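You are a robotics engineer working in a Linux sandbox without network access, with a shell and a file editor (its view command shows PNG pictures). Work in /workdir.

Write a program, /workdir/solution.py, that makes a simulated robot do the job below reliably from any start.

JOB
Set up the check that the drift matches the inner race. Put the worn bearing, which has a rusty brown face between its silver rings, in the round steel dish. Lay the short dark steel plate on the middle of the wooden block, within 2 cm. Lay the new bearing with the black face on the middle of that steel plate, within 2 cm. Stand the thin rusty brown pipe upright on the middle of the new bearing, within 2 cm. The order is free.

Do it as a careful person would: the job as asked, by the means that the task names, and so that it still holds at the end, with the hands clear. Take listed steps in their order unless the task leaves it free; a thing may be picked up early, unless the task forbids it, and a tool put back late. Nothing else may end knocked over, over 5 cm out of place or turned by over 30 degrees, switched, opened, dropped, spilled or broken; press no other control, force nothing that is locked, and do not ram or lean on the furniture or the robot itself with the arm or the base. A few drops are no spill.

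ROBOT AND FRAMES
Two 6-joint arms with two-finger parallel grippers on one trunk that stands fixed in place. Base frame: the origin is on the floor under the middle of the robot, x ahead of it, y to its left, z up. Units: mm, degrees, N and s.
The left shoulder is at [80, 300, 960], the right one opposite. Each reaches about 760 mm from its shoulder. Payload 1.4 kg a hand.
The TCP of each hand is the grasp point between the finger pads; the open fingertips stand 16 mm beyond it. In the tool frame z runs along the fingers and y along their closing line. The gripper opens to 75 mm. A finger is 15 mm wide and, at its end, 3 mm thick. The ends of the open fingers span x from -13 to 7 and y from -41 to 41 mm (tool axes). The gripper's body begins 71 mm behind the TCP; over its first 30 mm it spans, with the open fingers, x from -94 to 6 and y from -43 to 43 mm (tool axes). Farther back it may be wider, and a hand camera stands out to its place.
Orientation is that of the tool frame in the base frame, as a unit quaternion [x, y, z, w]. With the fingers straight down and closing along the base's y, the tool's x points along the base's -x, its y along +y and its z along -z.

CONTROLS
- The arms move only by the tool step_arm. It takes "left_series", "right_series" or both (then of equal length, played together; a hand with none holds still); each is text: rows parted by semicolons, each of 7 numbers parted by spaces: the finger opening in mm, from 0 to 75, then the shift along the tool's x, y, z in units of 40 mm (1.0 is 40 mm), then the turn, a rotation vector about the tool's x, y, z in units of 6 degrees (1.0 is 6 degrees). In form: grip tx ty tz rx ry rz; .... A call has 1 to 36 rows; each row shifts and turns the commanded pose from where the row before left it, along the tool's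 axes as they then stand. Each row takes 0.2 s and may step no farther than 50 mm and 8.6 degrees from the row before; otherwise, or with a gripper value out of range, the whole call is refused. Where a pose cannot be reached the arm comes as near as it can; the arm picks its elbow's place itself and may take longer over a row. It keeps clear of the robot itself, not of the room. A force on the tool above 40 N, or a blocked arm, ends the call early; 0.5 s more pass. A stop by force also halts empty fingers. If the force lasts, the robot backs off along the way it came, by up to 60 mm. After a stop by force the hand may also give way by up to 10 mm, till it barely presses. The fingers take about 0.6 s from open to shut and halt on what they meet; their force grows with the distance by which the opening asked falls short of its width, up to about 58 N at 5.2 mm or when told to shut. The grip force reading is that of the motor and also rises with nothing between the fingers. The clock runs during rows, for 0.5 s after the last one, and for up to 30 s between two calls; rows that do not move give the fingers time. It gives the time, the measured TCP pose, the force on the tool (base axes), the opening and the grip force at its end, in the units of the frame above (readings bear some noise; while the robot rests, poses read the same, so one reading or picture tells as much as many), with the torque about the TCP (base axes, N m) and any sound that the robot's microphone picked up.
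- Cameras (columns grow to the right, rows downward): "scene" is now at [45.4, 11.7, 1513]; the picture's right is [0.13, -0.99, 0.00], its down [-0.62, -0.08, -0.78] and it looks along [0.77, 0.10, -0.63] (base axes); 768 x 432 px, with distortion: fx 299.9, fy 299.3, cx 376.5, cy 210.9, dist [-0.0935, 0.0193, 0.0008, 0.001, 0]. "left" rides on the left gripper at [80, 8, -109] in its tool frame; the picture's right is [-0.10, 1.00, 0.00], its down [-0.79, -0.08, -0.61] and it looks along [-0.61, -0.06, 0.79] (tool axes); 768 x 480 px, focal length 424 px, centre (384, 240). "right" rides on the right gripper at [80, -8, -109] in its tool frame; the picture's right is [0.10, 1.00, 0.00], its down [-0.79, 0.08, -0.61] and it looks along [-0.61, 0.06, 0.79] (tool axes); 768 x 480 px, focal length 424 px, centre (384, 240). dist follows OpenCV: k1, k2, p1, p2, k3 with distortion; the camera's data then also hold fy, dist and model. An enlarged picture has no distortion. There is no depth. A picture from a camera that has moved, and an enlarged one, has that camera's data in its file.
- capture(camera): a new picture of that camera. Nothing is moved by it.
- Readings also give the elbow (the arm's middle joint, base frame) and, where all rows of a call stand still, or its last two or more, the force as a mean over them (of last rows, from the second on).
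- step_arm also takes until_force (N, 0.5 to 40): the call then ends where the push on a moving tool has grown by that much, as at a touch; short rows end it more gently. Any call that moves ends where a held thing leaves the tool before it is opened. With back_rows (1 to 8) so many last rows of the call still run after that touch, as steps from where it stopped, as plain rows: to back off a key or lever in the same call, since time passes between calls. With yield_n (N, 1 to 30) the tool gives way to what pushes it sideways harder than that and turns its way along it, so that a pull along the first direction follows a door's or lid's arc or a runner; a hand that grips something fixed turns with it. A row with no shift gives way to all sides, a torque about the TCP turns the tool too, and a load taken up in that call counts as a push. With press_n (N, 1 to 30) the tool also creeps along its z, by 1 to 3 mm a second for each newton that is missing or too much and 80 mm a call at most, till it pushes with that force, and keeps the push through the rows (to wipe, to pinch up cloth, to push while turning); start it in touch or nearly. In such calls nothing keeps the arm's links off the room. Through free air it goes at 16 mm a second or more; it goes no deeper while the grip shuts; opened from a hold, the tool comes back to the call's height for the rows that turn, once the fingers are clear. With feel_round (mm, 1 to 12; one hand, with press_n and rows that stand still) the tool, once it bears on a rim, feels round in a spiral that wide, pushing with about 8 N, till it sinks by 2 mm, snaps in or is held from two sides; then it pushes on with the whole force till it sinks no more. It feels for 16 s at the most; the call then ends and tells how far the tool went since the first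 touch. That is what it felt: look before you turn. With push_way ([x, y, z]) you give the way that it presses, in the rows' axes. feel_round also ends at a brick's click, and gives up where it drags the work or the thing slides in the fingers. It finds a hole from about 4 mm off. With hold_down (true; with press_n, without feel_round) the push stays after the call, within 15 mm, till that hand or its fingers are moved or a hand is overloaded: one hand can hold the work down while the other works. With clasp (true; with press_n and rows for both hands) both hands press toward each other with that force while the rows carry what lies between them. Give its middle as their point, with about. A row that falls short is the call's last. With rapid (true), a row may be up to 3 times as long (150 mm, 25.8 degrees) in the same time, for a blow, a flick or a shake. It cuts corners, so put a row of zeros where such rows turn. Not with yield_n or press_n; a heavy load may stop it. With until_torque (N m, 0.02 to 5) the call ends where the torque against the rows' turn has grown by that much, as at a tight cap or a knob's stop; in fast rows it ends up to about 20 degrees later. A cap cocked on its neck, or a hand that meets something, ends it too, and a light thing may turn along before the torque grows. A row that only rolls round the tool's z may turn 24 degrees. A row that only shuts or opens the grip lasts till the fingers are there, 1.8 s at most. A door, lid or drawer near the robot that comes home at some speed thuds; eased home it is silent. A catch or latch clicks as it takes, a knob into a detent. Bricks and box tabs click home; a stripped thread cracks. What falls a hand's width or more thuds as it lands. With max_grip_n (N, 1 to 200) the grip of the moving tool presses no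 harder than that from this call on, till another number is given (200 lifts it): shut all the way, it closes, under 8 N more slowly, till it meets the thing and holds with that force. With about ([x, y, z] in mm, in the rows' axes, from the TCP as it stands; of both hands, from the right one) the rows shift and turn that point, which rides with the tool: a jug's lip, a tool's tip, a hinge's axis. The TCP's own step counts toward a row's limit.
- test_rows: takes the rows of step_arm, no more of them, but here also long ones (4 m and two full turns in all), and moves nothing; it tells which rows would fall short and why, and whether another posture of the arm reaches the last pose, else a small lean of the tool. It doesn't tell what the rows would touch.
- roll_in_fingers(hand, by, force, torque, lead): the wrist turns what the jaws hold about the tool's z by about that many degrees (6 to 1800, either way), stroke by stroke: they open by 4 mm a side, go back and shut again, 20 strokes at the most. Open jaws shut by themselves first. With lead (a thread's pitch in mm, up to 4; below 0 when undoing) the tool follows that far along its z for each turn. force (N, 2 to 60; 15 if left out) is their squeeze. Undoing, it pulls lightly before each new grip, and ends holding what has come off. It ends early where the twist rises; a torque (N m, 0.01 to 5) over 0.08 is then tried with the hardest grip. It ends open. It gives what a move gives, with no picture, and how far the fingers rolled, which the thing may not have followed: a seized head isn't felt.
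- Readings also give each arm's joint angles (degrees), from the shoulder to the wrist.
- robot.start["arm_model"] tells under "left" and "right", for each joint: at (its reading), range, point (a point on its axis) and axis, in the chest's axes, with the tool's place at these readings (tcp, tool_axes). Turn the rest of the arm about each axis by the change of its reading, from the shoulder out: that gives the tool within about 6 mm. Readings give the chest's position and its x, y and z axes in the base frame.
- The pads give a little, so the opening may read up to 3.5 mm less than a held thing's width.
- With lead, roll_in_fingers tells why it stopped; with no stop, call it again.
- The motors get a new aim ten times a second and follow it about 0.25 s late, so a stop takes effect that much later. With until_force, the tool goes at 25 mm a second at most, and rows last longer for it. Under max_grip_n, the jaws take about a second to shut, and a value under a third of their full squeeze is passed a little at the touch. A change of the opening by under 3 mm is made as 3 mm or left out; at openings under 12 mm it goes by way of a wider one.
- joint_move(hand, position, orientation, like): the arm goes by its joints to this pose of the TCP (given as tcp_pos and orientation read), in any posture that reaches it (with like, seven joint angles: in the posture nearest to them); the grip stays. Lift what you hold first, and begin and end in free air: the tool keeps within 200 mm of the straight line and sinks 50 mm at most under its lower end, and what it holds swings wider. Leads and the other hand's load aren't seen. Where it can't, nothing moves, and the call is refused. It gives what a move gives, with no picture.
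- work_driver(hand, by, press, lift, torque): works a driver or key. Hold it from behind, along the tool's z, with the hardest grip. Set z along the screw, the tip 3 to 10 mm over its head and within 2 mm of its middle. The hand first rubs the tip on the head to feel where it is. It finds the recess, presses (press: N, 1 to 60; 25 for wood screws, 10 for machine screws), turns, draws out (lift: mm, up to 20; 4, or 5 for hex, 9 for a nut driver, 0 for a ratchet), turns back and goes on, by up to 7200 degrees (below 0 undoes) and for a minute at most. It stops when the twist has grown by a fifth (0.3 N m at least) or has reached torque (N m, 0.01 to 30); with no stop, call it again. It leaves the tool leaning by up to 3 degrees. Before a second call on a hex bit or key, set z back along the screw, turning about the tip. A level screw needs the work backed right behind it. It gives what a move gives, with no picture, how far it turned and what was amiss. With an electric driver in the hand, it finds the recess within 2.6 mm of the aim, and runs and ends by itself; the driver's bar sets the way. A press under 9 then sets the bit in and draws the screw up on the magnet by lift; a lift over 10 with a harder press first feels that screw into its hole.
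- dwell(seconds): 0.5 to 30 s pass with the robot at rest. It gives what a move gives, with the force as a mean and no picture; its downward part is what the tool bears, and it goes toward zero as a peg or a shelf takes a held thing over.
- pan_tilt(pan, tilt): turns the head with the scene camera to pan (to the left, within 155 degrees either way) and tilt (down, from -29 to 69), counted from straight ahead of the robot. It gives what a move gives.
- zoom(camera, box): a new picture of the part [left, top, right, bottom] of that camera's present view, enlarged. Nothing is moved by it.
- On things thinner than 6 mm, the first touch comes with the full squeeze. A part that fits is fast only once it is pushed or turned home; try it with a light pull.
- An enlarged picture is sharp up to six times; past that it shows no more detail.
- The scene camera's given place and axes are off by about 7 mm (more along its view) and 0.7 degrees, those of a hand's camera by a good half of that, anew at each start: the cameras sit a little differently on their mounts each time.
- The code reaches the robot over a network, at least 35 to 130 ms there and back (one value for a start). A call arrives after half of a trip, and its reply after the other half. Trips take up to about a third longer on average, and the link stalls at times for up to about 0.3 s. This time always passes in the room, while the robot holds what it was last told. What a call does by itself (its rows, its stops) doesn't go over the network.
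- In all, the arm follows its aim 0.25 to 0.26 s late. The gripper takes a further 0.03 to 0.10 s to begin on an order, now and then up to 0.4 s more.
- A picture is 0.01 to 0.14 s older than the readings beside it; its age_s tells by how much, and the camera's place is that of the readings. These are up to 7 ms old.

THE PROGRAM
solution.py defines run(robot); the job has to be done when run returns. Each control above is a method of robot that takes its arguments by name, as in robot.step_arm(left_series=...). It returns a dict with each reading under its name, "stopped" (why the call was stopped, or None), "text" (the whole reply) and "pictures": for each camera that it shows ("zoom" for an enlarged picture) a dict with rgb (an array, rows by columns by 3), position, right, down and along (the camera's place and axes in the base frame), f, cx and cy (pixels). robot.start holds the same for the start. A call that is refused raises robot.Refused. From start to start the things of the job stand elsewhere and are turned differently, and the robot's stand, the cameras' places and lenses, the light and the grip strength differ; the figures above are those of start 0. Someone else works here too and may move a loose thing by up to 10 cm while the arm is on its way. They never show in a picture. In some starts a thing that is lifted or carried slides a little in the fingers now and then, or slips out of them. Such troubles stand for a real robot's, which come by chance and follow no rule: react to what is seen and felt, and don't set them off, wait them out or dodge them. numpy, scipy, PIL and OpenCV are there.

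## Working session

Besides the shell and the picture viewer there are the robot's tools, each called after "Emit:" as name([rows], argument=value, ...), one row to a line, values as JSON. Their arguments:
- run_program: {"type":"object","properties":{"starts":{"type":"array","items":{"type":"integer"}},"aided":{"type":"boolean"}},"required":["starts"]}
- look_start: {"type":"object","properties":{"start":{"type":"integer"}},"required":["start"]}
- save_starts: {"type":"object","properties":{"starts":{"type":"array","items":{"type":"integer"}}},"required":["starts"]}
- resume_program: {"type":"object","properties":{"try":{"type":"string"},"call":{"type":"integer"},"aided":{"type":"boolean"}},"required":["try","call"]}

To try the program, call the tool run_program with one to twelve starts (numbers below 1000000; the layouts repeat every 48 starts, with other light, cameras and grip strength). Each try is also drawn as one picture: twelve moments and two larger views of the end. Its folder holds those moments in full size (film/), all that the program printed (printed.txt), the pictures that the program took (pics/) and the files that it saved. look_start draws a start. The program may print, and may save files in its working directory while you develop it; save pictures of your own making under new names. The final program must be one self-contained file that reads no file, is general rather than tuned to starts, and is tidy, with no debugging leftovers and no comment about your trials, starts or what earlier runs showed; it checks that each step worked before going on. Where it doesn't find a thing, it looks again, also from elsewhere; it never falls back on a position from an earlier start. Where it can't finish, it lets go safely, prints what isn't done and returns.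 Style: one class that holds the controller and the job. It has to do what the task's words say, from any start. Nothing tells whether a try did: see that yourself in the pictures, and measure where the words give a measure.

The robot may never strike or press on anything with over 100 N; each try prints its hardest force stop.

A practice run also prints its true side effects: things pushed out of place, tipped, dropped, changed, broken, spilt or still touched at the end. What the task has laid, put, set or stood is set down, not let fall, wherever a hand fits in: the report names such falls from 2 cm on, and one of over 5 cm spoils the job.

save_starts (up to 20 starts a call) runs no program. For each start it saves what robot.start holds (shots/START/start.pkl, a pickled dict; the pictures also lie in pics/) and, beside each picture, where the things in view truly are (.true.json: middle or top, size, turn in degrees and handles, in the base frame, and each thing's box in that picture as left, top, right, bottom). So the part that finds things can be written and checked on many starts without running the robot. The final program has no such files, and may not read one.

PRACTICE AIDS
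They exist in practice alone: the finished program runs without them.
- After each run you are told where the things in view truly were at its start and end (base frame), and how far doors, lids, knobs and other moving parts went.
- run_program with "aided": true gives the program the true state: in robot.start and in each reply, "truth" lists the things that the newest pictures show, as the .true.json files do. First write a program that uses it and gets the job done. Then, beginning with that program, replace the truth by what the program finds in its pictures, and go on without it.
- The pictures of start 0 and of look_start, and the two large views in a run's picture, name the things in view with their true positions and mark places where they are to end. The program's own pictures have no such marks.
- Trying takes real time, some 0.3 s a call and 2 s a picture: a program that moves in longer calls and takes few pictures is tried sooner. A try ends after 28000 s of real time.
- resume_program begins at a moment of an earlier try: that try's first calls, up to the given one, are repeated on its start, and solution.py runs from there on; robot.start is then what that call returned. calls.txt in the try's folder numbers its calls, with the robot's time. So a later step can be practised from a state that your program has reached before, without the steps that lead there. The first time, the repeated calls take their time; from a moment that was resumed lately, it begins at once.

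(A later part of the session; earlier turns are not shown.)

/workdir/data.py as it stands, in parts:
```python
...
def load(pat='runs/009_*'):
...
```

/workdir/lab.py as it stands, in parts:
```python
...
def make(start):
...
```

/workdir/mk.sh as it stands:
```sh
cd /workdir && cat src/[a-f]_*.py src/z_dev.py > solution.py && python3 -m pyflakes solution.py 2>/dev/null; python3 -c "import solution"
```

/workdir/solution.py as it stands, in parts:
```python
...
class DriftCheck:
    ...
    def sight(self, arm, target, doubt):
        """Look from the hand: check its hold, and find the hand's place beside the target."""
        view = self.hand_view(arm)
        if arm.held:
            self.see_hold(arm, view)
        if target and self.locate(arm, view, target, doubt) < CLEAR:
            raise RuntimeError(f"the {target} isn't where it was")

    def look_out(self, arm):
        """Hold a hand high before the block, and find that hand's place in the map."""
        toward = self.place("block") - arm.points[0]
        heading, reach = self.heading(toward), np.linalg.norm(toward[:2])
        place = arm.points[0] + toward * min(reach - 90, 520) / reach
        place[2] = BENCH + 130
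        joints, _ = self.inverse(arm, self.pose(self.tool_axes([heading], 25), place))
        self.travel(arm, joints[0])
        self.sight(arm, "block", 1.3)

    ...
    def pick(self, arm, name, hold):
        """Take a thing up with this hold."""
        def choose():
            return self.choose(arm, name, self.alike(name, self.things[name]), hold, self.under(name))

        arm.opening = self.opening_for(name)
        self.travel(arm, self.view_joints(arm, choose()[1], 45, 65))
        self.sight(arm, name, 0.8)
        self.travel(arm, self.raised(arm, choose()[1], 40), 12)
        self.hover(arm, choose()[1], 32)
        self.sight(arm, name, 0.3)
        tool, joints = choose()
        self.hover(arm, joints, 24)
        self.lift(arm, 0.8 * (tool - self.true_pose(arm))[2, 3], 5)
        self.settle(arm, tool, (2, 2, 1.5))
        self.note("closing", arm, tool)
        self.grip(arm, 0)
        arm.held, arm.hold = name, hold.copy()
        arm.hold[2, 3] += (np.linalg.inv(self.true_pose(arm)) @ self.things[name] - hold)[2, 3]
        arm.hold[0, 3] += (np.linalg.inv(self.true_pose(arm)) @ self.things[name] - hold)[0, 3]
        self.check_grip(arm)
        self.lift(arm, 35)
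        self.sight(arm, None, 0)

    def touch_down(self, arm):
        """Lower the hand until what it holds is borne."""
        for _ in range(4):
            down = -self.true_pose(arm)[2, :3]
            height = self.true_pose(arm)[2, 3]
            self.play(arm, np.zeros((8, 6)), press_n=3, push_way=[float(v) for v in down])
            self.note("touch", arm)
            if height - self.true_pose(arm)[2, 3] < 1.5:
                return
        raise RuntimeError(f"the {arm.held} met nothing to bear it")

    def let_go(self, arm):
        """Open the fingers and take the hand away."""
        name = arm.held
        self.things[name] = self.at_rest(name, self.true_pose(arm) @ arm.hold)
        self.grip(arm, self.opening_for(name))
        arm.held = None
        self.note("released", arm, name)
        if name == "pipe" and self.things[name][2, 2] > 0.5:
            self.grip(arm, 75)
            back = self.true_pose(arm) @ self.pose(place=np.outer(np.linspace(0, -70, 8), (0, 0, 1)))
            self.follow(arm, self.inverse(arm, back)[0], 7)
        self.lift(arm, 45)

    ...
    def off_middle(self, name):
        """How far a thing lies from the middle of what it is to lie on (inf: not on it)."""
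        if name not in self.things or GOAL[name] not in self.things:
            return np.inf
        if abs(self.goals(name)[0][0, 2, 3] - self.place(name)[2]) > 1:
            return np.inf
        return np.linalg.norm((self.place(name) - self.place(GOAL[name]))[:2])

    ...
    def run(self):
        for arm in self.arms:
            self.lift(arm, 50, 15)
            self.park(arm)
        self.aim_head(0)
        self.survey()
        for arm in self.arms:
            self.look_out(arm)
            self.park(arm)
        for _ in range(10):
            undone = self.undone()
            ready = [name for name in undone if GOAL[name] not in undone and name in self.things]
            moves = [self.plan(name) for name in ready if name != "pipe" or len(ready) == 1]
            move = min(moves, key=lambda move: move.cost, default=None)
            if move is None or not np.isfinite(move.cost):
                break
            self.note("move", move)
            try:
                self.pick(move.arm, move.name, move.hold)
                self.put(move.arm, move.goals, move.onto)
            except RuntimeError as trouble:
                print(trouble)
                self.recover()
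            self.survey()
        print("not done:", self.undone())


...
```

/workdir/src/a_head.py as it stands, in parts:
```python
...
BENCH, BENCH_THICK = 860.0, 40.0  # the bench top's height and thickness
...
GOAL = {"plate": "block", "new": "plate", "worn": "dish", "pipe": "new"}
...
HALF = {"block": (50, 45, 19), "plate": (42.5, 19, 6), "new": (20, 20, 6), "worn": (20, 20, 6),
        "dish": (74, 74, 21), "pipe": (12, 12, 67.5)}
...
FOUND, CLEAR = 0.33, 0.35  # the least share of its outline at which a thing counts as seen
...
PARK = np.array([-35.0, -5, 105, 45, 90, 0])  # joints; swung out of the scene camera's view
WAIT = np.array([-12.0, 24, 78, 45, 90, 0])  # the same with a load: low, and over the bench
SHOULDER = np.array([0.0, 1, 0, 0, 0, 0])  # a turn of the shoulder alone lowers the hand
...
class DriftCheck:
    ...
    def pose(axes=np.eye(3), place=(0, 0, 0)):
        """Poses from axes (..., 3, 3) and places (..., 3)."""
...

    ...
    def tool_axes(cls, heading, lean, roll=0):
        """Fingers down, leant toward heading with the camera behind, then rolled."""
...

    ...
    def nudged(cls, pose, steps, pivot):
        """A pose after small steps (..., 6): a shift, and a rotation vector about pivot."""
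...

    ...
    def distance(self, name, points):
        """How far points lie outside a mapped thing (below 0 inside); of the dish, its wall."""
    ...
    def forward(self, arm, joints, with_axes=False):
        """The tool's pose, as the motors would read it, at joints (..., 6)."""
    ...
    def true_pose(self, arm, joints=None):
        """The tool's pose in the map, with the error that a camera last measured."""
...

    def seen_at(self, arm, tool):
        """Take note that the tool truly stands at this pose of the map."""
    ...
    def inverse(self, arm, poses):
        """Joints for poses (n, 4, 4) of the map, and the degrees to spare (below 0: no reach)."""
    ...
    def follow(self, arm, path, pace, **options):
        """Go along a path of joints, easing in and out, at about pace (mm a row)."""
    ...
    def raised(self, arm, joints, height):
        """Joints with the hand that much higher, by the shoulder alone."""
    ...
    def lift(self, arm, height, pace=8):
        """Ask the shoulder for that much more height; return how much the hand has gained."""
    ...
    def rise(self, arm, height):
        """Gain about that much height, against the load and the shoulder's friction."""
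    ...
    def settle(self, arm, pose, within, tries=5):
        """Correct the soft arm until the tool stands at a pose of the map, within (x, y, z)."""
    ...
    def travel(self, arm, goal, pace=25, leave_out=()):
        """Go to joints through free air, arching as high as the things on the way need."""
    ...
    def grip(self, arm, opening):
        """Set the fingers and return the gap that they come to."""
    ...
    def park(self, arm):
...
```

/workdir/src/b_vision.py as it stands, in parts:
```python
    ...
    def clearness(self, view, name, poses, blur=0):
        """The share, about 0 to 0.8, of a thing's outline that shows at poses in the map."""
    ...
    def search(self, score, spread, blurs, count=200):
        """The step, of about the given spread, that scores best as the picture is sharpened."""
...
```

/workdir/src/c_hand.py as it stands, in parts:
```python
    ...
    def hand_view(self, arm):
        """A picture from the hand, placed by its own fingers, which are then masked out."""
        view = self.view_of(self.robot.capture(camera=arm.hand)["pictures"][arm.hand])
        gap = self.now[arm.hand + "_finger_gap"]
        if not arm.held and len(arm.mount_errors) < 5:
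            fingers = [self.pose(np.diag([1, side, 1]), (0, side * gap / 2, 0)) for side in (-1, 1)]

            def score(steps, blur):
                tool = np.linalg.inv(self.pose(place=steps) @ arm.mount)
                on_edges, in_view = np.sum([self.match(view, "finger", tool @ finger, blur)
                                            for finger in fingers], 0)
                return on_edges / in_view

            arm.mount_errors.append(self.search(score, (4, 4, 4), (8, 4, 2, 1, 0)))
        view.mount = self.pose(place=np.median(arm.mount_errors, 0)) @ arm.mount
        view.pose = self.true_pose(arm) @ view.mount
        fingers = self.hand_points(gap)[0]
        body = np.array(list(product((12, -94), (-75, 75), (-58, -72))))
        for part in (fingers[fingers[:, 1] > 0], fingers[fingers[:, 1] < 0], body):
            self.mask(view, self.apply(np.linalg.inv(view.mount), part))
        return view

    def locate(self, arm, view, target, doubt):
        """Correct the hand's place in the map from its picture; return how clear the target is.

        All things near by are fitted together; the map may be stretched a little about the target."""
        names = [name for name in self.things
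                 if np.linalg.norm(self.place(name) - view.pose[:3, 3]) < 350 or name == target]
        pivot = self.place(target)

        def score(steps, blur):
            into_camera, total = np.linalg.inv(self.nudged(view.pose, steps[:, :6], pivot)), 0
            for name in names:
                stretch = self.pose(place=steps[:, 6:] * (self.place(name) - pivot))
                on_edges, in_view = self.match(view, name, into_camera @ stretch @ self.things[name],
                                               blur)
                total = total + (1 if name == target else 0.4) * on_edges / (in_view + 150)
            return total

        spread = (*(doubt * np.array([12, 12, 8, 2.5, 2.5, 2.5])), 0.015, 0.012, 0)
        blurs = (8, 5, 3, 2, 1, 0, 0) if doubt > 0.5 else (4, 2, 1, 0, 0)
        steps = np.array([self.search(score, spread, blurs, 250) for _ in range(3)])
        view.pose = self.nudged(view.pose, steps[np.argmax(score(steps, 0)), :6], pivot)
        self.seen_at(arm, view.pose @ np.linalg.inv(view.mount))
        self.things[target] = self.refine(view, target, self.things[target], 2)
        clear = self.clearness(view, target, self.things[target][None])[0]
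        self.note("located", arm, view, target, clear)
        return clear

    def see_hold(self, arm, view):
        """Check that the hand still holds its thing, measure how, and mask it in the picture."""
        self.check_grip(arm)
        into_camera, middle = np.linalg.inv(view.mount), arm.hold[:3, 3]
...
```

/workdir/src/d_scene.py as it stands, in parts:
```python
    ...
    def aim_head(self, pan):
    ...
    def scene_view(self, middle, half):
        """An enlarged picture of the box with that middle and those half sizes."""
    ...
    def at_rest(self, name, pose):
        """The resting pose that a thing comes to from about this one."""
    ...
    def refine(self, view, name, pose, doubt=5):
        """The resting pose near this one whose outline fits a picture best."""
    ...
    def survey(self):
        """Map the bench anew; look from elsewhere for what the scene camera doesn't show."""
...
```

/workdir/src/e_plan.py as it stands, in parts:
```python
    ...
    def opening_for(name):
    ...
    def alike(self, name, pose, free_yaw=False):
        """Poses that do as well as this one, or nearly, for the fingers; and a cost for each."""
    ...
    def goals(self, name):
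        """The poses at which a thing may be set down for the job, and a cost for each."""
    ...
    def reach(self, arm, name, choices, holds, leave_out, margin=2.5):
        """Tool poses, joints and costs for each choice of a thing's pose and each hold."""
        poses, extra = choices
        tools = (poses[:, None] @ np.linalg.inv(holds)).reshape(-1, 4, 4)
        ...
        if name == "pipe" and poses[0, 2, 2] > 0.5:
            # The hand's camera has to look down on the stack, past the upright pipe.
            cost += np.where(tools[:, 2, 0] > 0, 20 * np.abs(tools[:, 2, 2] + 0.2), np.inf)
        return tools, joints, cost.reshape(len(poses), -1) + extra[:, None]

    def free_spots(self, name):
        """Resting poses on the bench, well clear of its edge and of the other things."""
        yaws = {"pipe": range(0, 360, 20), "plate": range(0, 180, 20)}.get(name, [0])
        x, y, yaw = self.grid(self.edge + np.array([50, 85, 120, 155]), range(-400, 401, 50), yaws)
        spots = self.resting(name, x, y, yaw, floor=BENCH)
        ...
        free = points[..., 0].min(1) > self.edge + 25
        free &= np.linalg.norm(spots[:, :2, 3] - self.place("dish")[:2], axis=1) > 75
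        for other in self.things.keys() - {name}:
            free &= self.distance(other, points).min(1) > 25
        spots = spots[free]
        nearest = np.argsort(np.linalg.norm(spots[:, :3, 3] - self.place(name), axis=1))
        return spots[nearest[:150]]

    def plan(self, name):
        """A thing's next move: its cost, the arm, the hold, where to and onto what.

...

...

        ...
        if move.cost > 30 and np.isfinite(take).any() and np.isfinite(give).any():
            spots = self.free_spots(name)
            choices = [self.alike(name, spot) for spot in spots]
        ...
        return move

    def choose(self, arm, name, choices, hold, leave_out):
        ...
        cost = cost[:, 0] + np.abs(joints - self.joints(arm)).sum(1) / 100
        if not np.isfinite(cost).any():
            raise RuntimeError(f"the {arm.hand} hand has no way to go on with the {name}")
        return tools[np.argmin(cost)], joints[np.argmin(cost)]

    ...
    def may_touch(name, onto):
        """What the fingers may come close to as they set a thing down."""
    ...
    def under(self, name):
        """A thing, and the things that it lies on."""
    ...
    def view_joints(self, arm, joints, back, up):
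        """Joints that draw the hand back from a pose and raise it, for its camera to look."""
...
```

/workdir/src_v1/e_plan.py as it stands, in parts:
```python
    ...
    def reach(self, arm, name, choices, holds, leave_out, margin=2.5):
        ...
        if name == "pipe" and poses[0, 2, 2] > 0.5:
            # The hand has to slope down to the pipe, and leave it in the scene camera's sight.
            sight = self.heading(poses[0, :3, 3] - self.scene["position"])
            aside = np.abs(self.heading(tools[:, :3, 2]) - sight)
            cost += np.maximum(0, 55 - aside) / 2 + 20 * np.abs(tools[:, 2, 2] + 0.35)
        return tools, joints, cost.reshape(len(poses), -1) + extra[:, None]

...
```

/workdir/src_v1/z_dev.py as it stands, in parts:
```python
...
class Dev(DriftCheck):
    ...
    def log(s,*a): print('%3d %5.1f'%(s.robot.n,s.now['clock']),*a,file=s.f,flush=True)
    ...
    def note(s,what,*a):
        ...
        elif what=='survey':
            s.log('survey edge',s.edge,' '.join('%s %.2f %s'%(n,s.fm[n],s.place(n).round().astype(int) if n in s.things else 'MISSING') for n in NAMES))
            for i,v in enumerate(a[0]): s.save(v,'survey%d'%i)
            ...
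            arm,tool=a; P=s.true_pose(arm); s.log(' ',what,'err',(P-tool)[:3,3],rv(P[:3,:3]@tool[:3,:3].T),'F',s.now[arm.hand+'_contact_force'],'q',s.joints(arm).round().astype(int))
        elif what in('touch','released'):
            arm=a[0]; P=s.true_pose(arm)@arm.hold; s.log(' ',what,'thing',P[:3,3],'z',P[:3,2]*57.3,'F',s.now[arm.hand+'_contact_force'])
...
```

```bash
cd /workdir && python3 - <<'EOF'
def sub(path,old,new,n=1):
    s=open(path).read(); assert s.count(old)>=1,(path,old); open(path,'w').write(s.replace(old,new,n))
E='src/e_plan.py'
sub(E,'''            # The hand's camera has to look down on the stack, past the upright pipe.
            cost += np.where(tools[:, 2, 0] > 0, 20 * np.abs(tools[:, 2, 2] + 0.2), np.inf)
''','''            # The hand has to slope down to the pipe, and leave it in the scene camera's sight.
            sight = self.heading(poses[0, :3, 3] - self.scene["position"])
            aside = np.abs(self.heading(tools[:, :3, 2]) - sight)
            cost += np.maximum(0, 55 - aside) / 2 + 20 * np.abs(tools[:, 2, 2] + 0.35)
''')
sub(E,"range(-400, 401, 50)","range(-350, 351, 50)")
sub(E,'''        nearest = np.argsort(np.linalg.norm(spots[:, :3, 3] - self.place(name), axis=1))
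''','''        nearest = np.argsort(np.linalg.norm(spots[:, :3, 3] - near, axis=1))
''')
sub(E,"def free_spots(self, name):","def free_spots(self, name, near):")
sub(E,"spots = self.free_spots(name)","spots = self.free_spots(name, self.place(name))")
sub(E,'''        free &= np.linalg.norm(spots[:, :2, 3] - self.place("dish")[:2], axis=1) > 75
        for other in self.things.keys() - {name}:
            free &= self.distance(other, points).min(1) > 25
''','''        for other in self.things.keys() - {name}:
            free &= self.distance(other, points).min(1) > 25
            free &= np.linalg.norm(spots[:, :2, 3] - self.place(other)[:2], axis=1) > HALF[other][1]
''')
sub(E,'''        if not np.isfinite(cost).any():
            raise RuntimeError(f"the {arm.hand} hand has no way to go on with the {name}")
''','''        if not np.isfinite(cost).any():
            raise RuntimeError(f"the {arm.hand} hand has no way to go on with the {name}")
''')
EOF
cat > src/f_job.py <<'EOF'

    # ---------------------------------------------------------------- handling

    def gripping(self, arm):
        return -5 < self.now[arm.hand + "_finger_gap"] - 2 * HALF[arm.held][1] < 3

    def check_grip(self, arm):
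        if not self.gripping(arm):
            raise RuntimeError(f"the {arm.held} isn't in the {arm.hand} hand")

    def sight(self, arm, target=None, doubt=0):
        """Look from the hand: check its hold, and find the hand's place beside the target."""
        view = self.hand_view(arm)
        if arm.held:
            self.see_hold(arm, view)
        if target:
            self.locate(arm, view, target, doubt)

    def look_out(self, arm):
        """Hold a hand high before the block, and find that hand's place in the map."""
        toward = self.place("block") - arm.points[0]
        heading, reach = self.heading(toward), np.linalg.norm(toward[:2])
        place = arm.points[0] + toward * min(reach - 90, 500) / reach
        place[2] = BENCH + 130
        joints, _ = self.inverse(arm, self.pose(self.tool_axes([heading], 28), place))
        self.travel(arm, joints[0])
        self.sight(arm, "block", 1.3)
        arm.sighted = True

    def hover(self, arm, joints, height):
        above = self.raised(arm, joints, height)
        self.settle(arm, self.true_pose(arm, above), (1.5, 1.5, 4), 4)

    def pick(self, arm, name, hold):
        """Take a thing up with this hold."""
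        def choose():
            return self.choose(arm, name, self.alike(name, self.things[name]), hold, self.under(name))

        arm.opening = self.opening_for(name)
        self.travel(arm, self.view_joints(arm, choose()[1], 45, 65))
        self.sight(arm, name, 0.8)
        self.travel(arm, self.raised(arm, choose()[1], 40), 12)
        self.hover(arm, choose()[1], 32)
        self.sight(arm, name, 0.3)
        tool, joints = choose()
        self.hover(arm, joints, 24)
        self.lift(arm, 0.8 * (tool - self.true_pose(arm))[2, 3], 5)
        self.settle(arm, tool, (2, 2, 1.5))
        self.note("closing", arm, tool)
        self.grip(arm, 0)
        arm.held, arm.hold = name, hold.copy()
        arm.hold[::2, 3] = (np.linalg.inv(self.true_pose(arm)) @ self.things.pop(name))[::2, 3]
        self.check_grip(arm)
        self.rise(arm, 25)
        self.sight(arm)

    def touch_down(self, arm, level):
        """Lower the hand until it is held up, which is expected with the tool at that level."""
        stalls = 0
        for _ in range(12):
            asked = np.clip(self.true_pose(arm)[2, 3] - level, 0, 25) + 9
            gone = -self.lift(arm, -asked, 4)
            self.note("touch", arm, asked, gone, level)
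            stalls = stalls + 1 if asked - gone > 5.5 else 0
            if stalls >= (1 if self.true_pose(arm)[2, 3] < level + 4 else 3):
                return
        raise RuntimeError(f"the {arm.held} met nothing to bear it")

    def let_go(self, arm):
        """Open the fingers and take the hand away."""
        self.check_grip(arm)
        name, arm.held = arm.held, None
        self.things[name] = self.at_rest(name, self.true_pose(arm) @ arm.hold)
        self.grip(arm, self.opening_for(name))
        self.note("released", arm, name)
        if name == "pipe" and self.things[name][2, 2] > 0.5:
            self.grip(arm, 75)
            back = self.true_pose(arm) @ self.pose(place=np.outer(np.linspace(0, -70, 8), (0, 0, 1)))
            self.follow(arm, self.inverse(arm, back)[0], 7)
        self.rise(arm, 35)

    def put(self, arm, goals, onto):
        """Lay the held thing down at one of the goals, on the thing named or on the bench."""
        def choose():
            return self.choose(arm, arm.held, self.goals(arm.held) if onto else goals, arm.hold,
                               self.may_touch(arm.held, onto))

        if onto:
            self.travel(arm, self.view_joints(arm, choose()[1], 55, 50))
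            self.sight(arm, onto, 0.8)
        self.travel(arm, self.raised(arm, choose()[1], 35), 15)
        self.hover(arm, choose()[1], 25)
        if onto != "dish":
            self.sight(arm, onto and "block", 0.3)
        tool, joints = choose()
        self.hover(arm, joints, 14)
        self.note("hover", arm, tool)
        self.touch_down(arm, tool[2, 3])
        self.let_go(arm)

    def stand(self, arm):
        """Stand the held pipe on the new bearing; let go only once it is seen to stand true."""
        def choose():
            return self.choose(arm, "pipe", self.goals("pipe"), arm.hold, ("new",))

        self.travel(arm, self.raised(arm, choose()[1], 45), 15)
        self.sight(arm)
        self.hover(arm, choose()[1], 32)
        self.see_pipe(arm, 1)
        for allowed in (4, 5, 6, 8):
            self.hover(arm, choose()[1], 20)
            self.see_pipe(arm, 0.5)
            tool, joints = choose()
            self.hover(arm, joints, 14)
            self.note("hover", arm, tool)
            self.touch_down(arm, tool[2, 3])
            arm.shift[2] += self.goals("pipe")[0][0, 2, 3] - (self.true_pose(arm) @ arm.hold)[2, 3]
            pipe = self.see_pipe(arm, 0.7)
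            foot = pipe[:3, 3] - HALF["pipe"][2] * pipe[:3, 2] - self.place("new")
            if np.linalg.norm(foot[:2]) < allowed and np.linalg.norm(pipe[:2, 2]) < allowed / 110:
                return self.let_go(arm)
            self.rise(arm, 25)
            self.sight(arm)
        raise RuntimeError("the pipe wouldn't stand true")

    def see_pipe(self, arm, doubt):
        """The held pipe's pose as the scene camera sees it, which also corrects the hand's place."""
        self.check_grip(arm)
        pipe = self.true_pose(arm) @ arm.hold
        view = self.scene_view(pipe[:3, 3] - (0, 0, 20), (35, 35, 100))
        eye, middle = view.pose[:3, 3], pipe[:3, 3]

        def score(steps, blur):
            poses = self.nudged(pipe, steps[:, :6], middle)
            poses[:, :3, 3] += steps[:, 6:] * (poses[:, :3, 3] - eye)
            return self.clearness(view, "pipe", poses, blur)

        spread = (*(doubt * np.array([8, 8, 0, 3, 3, 0])), 0.01)
        steps = np.array([self.search(score, spread, (8, 4, 2, 1, 0, 0)) for _ in range(3)])
        clear = score(steps, 0)
        pipe = self.nudged(pipe, steps[np.argmax(clear), :6], middle)
        self.note("pipe", arm, view, pipe, steps[np.argmax(clear)], clear)
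        if clear.max() < 0.2:
            raise RuntimeError("the pipe in the hand can't be seen")
        self.seen_at(arm, pipe @ np.linalg.inv(arm.hold))
        return pipe

    def deliver(self, arm, goals, onto):
        if arm.held == "pipe" and onto:
            self.stand(arm)
        else:
            self.put(arm, goals, onto)

    def put_aside(self, arm):
        """Lay the held thing on a free spot of the bench."""
        spots = self.free_spots(arm.held, self.true_pose(arm)[:3, 3])
        choices = [self.alike(arm.held, spot) for spot in spots]
        self.put(arm, [np.concatenate(part) for part in zip(*choices)], None)

    # ---------------------------------------------------------------- the job

    def off_middle(self, name):
        """How far a thing lies from the middle of what it is to lie on (inf: not on it)."""
        if name not in self.things or GOAL[name] not in self.things:
            return np.inf
        if abs(self.goals(name)[0][0, 2, 3] - self.place(name)[2]) > 1:
            return np.inf
        return np.linalg.norm((self.place(name) - self.place(GOAL[name]))[:2])

    def undone(self):
        return [name for name in GOAL if self.off_middle(name) > (50 if name == "worn" else 13)]

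    def recover(self):
        """After a mishap: open a hand that has lost its hold, and raise the hands."""
        for arm in self.arms:
            if arm.held and not self.gripping(arm):
                arm.held = None
                self.grip(arm, max(55, min(75, self.now[arm.hand + "_finger_gap"] + 12)))
            if np.abs(self.joints(arm) - PARK).max() > 8:
                self.rise(arm, 35)

    def next_move(self):
        """Map the bench and make the next move; return whether there was one to make."""
        self.survey()
        for arm in self.arms:
            if not arm.sighted:
                self.look_out(arm)
                self.park(arm)
            if arm.held:
                self.note("still holding", arm.held)
                arm.tries += 1
                if arm.tries < 3 and arm.onto in self.things:
                    self.deliver(arm, None, arm.onto)
                else:
                    self.put_aside(arm)
                return True
        undone = self.undone()
        ready = [name for name in undone if GOAL[name] not in undone and name in self.things]
        moves = [self.plan(name) for name in ready if name != "pipe" or len(ready) == 1]
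        move = min(moves, key=lambda move: move.cost, default=None)
        if move is None or not np.isfinite(move.cost):
            return False
        self.note("move", move)
        move.arm.onto, move.arm.tries = move.onto, 0
        self.pick(move.arm, move.name, move.hold)
        self.deliver(move.arm, move.goals, move.onto)
        return True

    def run(self):
        for arm in self.arms:
            self.lift(arm, 50, 15)
            self.park(arm)
        self.aim_head(0)
        for _ in range(14):
            try:
                if not self.next_move():
                    break
            except (RuntimeError, self.robot.Refused) as trouble:
                print(trouble)
                self.recover()
        print("not done:", self.undone())
EOF
python3 - <<'EOF'
def sub(path,old,new,n=1):
    s=open(path).read(); assert s.count(old)>=1,(path,old); open(path,'w').write(s.replace(old,new,n))
C='/workdir/src/c_hand.py'
sub(C,'''        view.pose = self.nudged(view.pose, steps[np.argmax(score(steps, 0)), :6], pivot)
        self.seen_at(arm, view.pose @ np.linalg.inv(view.mount))
        self.things[target] = self.refine(view, target, self.things[target], 2)
        clear = self.clearness(view, target, self.things[target][None])[0]
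        self.note("located", arm, view, target, clear)
        return clear
''','''        view.pose = self.nudged(view.pose, steps[np.argmax(score(steps, 0)), :6], pivot)
        seen = self.refine(view, target, self.things[target], 2)
        clear = self.clearness(view, target, seen[None])[0]
        if clear > CLEAR:
            self.seen_at(arm, view.pose @ np.linalg.inv(view.mount))
            self.things[target] = seen
        self.note("located", arm, view, target, clear)
        if clear <= CLEAR:
            raise RuntimeError(f"the {target} isn't where it was")
''')
sub(C,"from its picture; return how clear the target is.","from its picture of the target.")
Z='/workdir/src/z_dev.py'
sub(Z,'''        elif what in('touch','released'):''','''        elif what=='touch':
            arm=a[0]; P=s.true_pose(arm)@arm.hold; s.log('  touch asked %.0f gone %.1f above %.1f'%(a[1],a[2],s.true_pose(arm)[2,3]-a[3]),'thing',P[:3,3],'z',P[:2,2]*57.3,'Fz',s.now[arm.hand+'_contact_force'][2])
        elif what=='released':''')
sub(Z,"(n,s.fm[n],","(n,s.fm.get(n,0),")
EOF
sh mk.sh; python3 - <<'EOF'
from lab import *
J=make(pickle.load(open('shots/0/start.pkl','rb')))
for a in J.arms:
    for q in (PARK,WAIT): T=J.forward(a,q); print(a.hand,T[:3,3],T[:3,2])
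EOF
```

```text
left [ 347.   500.7 1017.4] [ 0.5  0.3 -0.8]
left [523.  398.1 983.4] [ 0.5  0.1 -0.8]
right [ 347.  -501.4 1017.4] [ 0.5 -0.3 -0.8]
right [ 523.1 -398.8  983.4] [ 0.5 -0.1 -0.8]
```

```bash
cd /workdir && sed -i 's/WAIT = np.array(\[-12.0, 24, 78, 45, 90, 0\])/WAIT = np.array([-11.0, 38, 58, 45, 90, 0])/' src/a_head.py && sh mk.sh; python3 - <<'EOF'
from lab import *
J=make(pickle.load(open('shots/0/start.pkl','rb')))
for a in J.arms:
    for q in (WAIT,): T=J.forward(a,q); print(a.hand,T[:3,3],T[:3,2])
EOF
```

```text
left [599.3 404.5 987.6] [ 0.6  0.1 -0.8]
right [ 599.3 -405.2  987.7] [ 0.6 -0.1 -0.8]
```

Emit:
run_program(starts=[0,2,5], aided=true)

```text
start 0: the program ran to its end; ended at 536 s after 322 calls; force stops 0; side effects: none; picture: runs/016_start0/film.png
truly, at the start (base frame, mm): worn bearing middle [656.0, 27.0, 866.0], turned -128.0 degrees; dish top [609.0, 263.0, 874.0], turned 113.0 degrees; short press plate middle [514.0, 19.0, 866.0], turned -90.0 degrees; hardwood block top [620.0, -84.0, 898.0], turned -90.0 degrees; new bearing middle [595.0, 30.0, 866.0], turned -179.0 degrees; steel drift pipe middle [524.0, -226.0, 872.0], turned -85.0 degrees; steel parts dish middle [609.0, 263.0, 881.0], turned 113.0 degrees; hardwood block middle [620.0, -84.0, 879.0], turned -90.0 degrees; new bearing inner race middle [595.0, 30.0, 866.0], turned to 0.0 degrees (shut 0.0, open 360.0); worn bearing inner race middle [656.0, 27.0, 866.0], turned to 0.0 degrees (shut 0.0, open 360.0); long nut driver middle [748.0, 437.0, 871.0], turned -90.0 degrees
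truly, at the end (base frame, mm): worn bearing middle [605.0, 266.0, 880.0], turned -109.0 degrees; dish top [609.0, 263.0, 874.0], turned 113.0 degrees; short press plate middle [620.0, -85.0, 904.0], turned -150.0 degrees; hardwood block top [620.0, -84.0, 898.0], turned -90.0 degrees; new bearing middle [618.0, -83.0, 916.0], turned -166.0 degrees; steel drift pipe middle [722.0, 130.0, 873.0], turned -95.0 degrees; worn bearing inner race middle [605.0, 266.0, 880.0], turned to 0.0 degrees (shut 0.0, open 360.0); steel parts dish middle [609.0, 263.0, 881.0], turned 113.0 degrees; housing screw middle [715.0, -690.0, 864.0], turned -10.0 degrees; long nut driver middle [748.0, 437.0, 871.0], turned -90.0 degrees
truly, parts that move: new bearing inner race turns from 0 (shut) to 360 (open) degrees: 0 at the start, 0 to 50 on the way, 41.2 at the end; worn bearing inner race turns from 0 (shut) to 360 (open) degrees: 0 at the start, 0 to 0 on the way, 0 at the end; front puller jaw turns from -6 (shut) to 28 (open) degrees: -0.3 at the start, -0.3 to -0.3 on the way, -0.3 at the end
the pipe wouldn't stand true
the pipe wouldn't stand true
the right hand has no way to go on with the new
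not done: ['pipe']

start 2: the program ran to its end; ended at 332 s after 188 calls; force stops 0; side effects: none; picture: runs/016_start2/film.png
truly, at the start (base frame, mm): worn bearing middle [604.0, 85.0, 866.0], turned -65.0 degrees; dish top [571.0, 286.0, 874.0], turned 98.0 degrees; short press plate middle [507.0, -116.0, 866.0], turned -90.0 degrees; hardwood block top [589.0, -50.0, 898.0], turned -90.0 degrees; new bearing middle [530.0, 67.0, 866.0], turned 95.0 degrees; steel drift pipe middle [524.0, -226.0, 872.0], turned -85.0 degrees; steel parts dish middle [571.0, 286.0, 881.0], turned 98.0 degrees; new bearing inner race middle [530.0, 67.0, 866.0], turned to 0.0 degrees (shut 0.0, open 360.0); worn bearing inner race middle [604.0, 85.0, 866.0], turned to 0.0 degrees (shut 0.0, open 360.0); hardwood block middle [589.0, -50.0, 879.0], turned -90.0 degrees; long nut driver middle [748.0, 437.0, 871.0], turned -90.0 degrees
truly, at the end (base frame, mm): worn bearing middle [571.0, 289.0, 880.0], turned -45.0 degrees; dish top [571.0, 286.0, 874.0], turned 98.0 degrees; short press plate middle [592.0, -51.0, 904.0], turned -151.0 degrees; hardwood block top [589.0, -50.0, 898.0], turned -90.0 degrees; new bearing middle [594.0, -52.0, 916.0], turned 76.0 degrees; steel drift pipe middle [599.0, -53.0, 990.0], turned -38.0 degrees; worn bearing inner race middle [571.0, 289.0, 880.0], turned to 0.0 degrees (shut 0.0, open 360.0); steel parts dish middle [571.0, 286.0, 881.0], turned 98.0 degrees; housing screw middle [715.0, -690.0, 864.0], turned -10.0 degrees; long nut driver middle [748.0, 437.0, 871.0], turned -90.0 degrees
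truly, parts that move: new bearing inner race turns from 0 (shut) to 360 (open) degrees: 0 at the start, -8 to 0 on the way, -8 at the end; worn bearing inner race turns from 0 (shut) to 360 (open) degrees: 0 at the start, 0 to 0 on the way, 0 at the end; front puller jaw turns from -6 (shut) to 28 (open) degrees: -0.3 at the start, -0.3 to -0.3 on the way, -0.3 at the end
the pipe isn't in the right hand
not done: []

start 5: the program ran to its end; ended at 353 s after 204 calls; force stops 0; side effects: none; picture: runs/016_start5/film.png
truly, at the start (base frame, mm): worn bearing middle [661.0, 78.0, 866.0], turned -149.0 degrees; dish top [617.0, 282.0, 874.0], turned 51.0 degrees; short press plate middle [534.0, -187.0, 866.0], turned -90.0 degrees; hardwood block top [620.0, -41.0, 898.0], turned -90.0 degrees; new bearing middle [583.0, 95.0, 866.0], turned 106.0 degrees; steel drift pipe middle [524.0, -276.0, 872.0], turned -85.0 degrees; steel parts dish middle [617.0, 282.0, 881.0], turned 51.0 degrees; new bearing inner race middle [583.0, 95.0, 866.0], turned to 0.0 degrees (shut 0.0, open 360.0); hardwood block middle [620.0, -41.0, 879.0], turned -90.0 degrees; worn bearing inner race middle [661.0, 78.0, 866.0], turned to 0.0 degrees (shut 0.0, open 360.0); long nut driver middle [748.0, 387.0, 871.0], turned -90.0 degrees
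truly, at the end (base frame, mm): worn bearing middle [619.0, 281.0, 880.0], turned -131.0 degrees; dish top [617.0, 282.0, 874.0], turned 51.0 degrees; short press plate middle [620.0, -44.0, 904.0], turned -160.0 degrees; hardwood block top [620.0, -41.0, 898.0], turned -90.0 degrees; new bearing middle [622.0, -45.0, 916.0], turned 84.0 degrees; steel drift pipe middle [628.0, -43.0, 990.0], turned 75.0 degrees; worn bearing inner race middle [619.0, 281.0, 880.0], turned to 0.0 degrees (shut 0.0, open 360.0); steel parts dish middle [617.0, 282.0, 881.0], turned 51.0 degrees; long nut driver middle [748.0, 387.0, 871.0], turned -90.0 degrees
truly, parts that move: new bearing inner race turns from 0 (shut) to 360 (open) degrees: 0 at the start, 0 to 49 on the way, 27.4 at the end; worn bearing inner race turns from 0 (shut) to 360 (open) degrees: 0 at the start, 0 to 0 on the way, 0 at the end; repair kit box lid turns from 0 (shut) to 150 (open) degrees: -0 at the start, -0 to -0 on the way, -0 at the end; shaft seal box lid turns from 0 (shut) to 150 (open) degrees: -0 at the start, -0 to -0 on the way, -0 at the end; front puller jaw turns from -6 (shut) to 28 (open) degrees: -0.3 at the start, -0.3 to -0.3 on the way, -0.3 at the end; bearing box lid turns from 0 (shut) to 150 (open) degrees: -0 at the start, -0 to -0 on the way, -0 at the end
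the right arm was stopped: stopped in row 4 (right hand): the held thing left the tool; the commanded pose is now the measured one
not done: []
```

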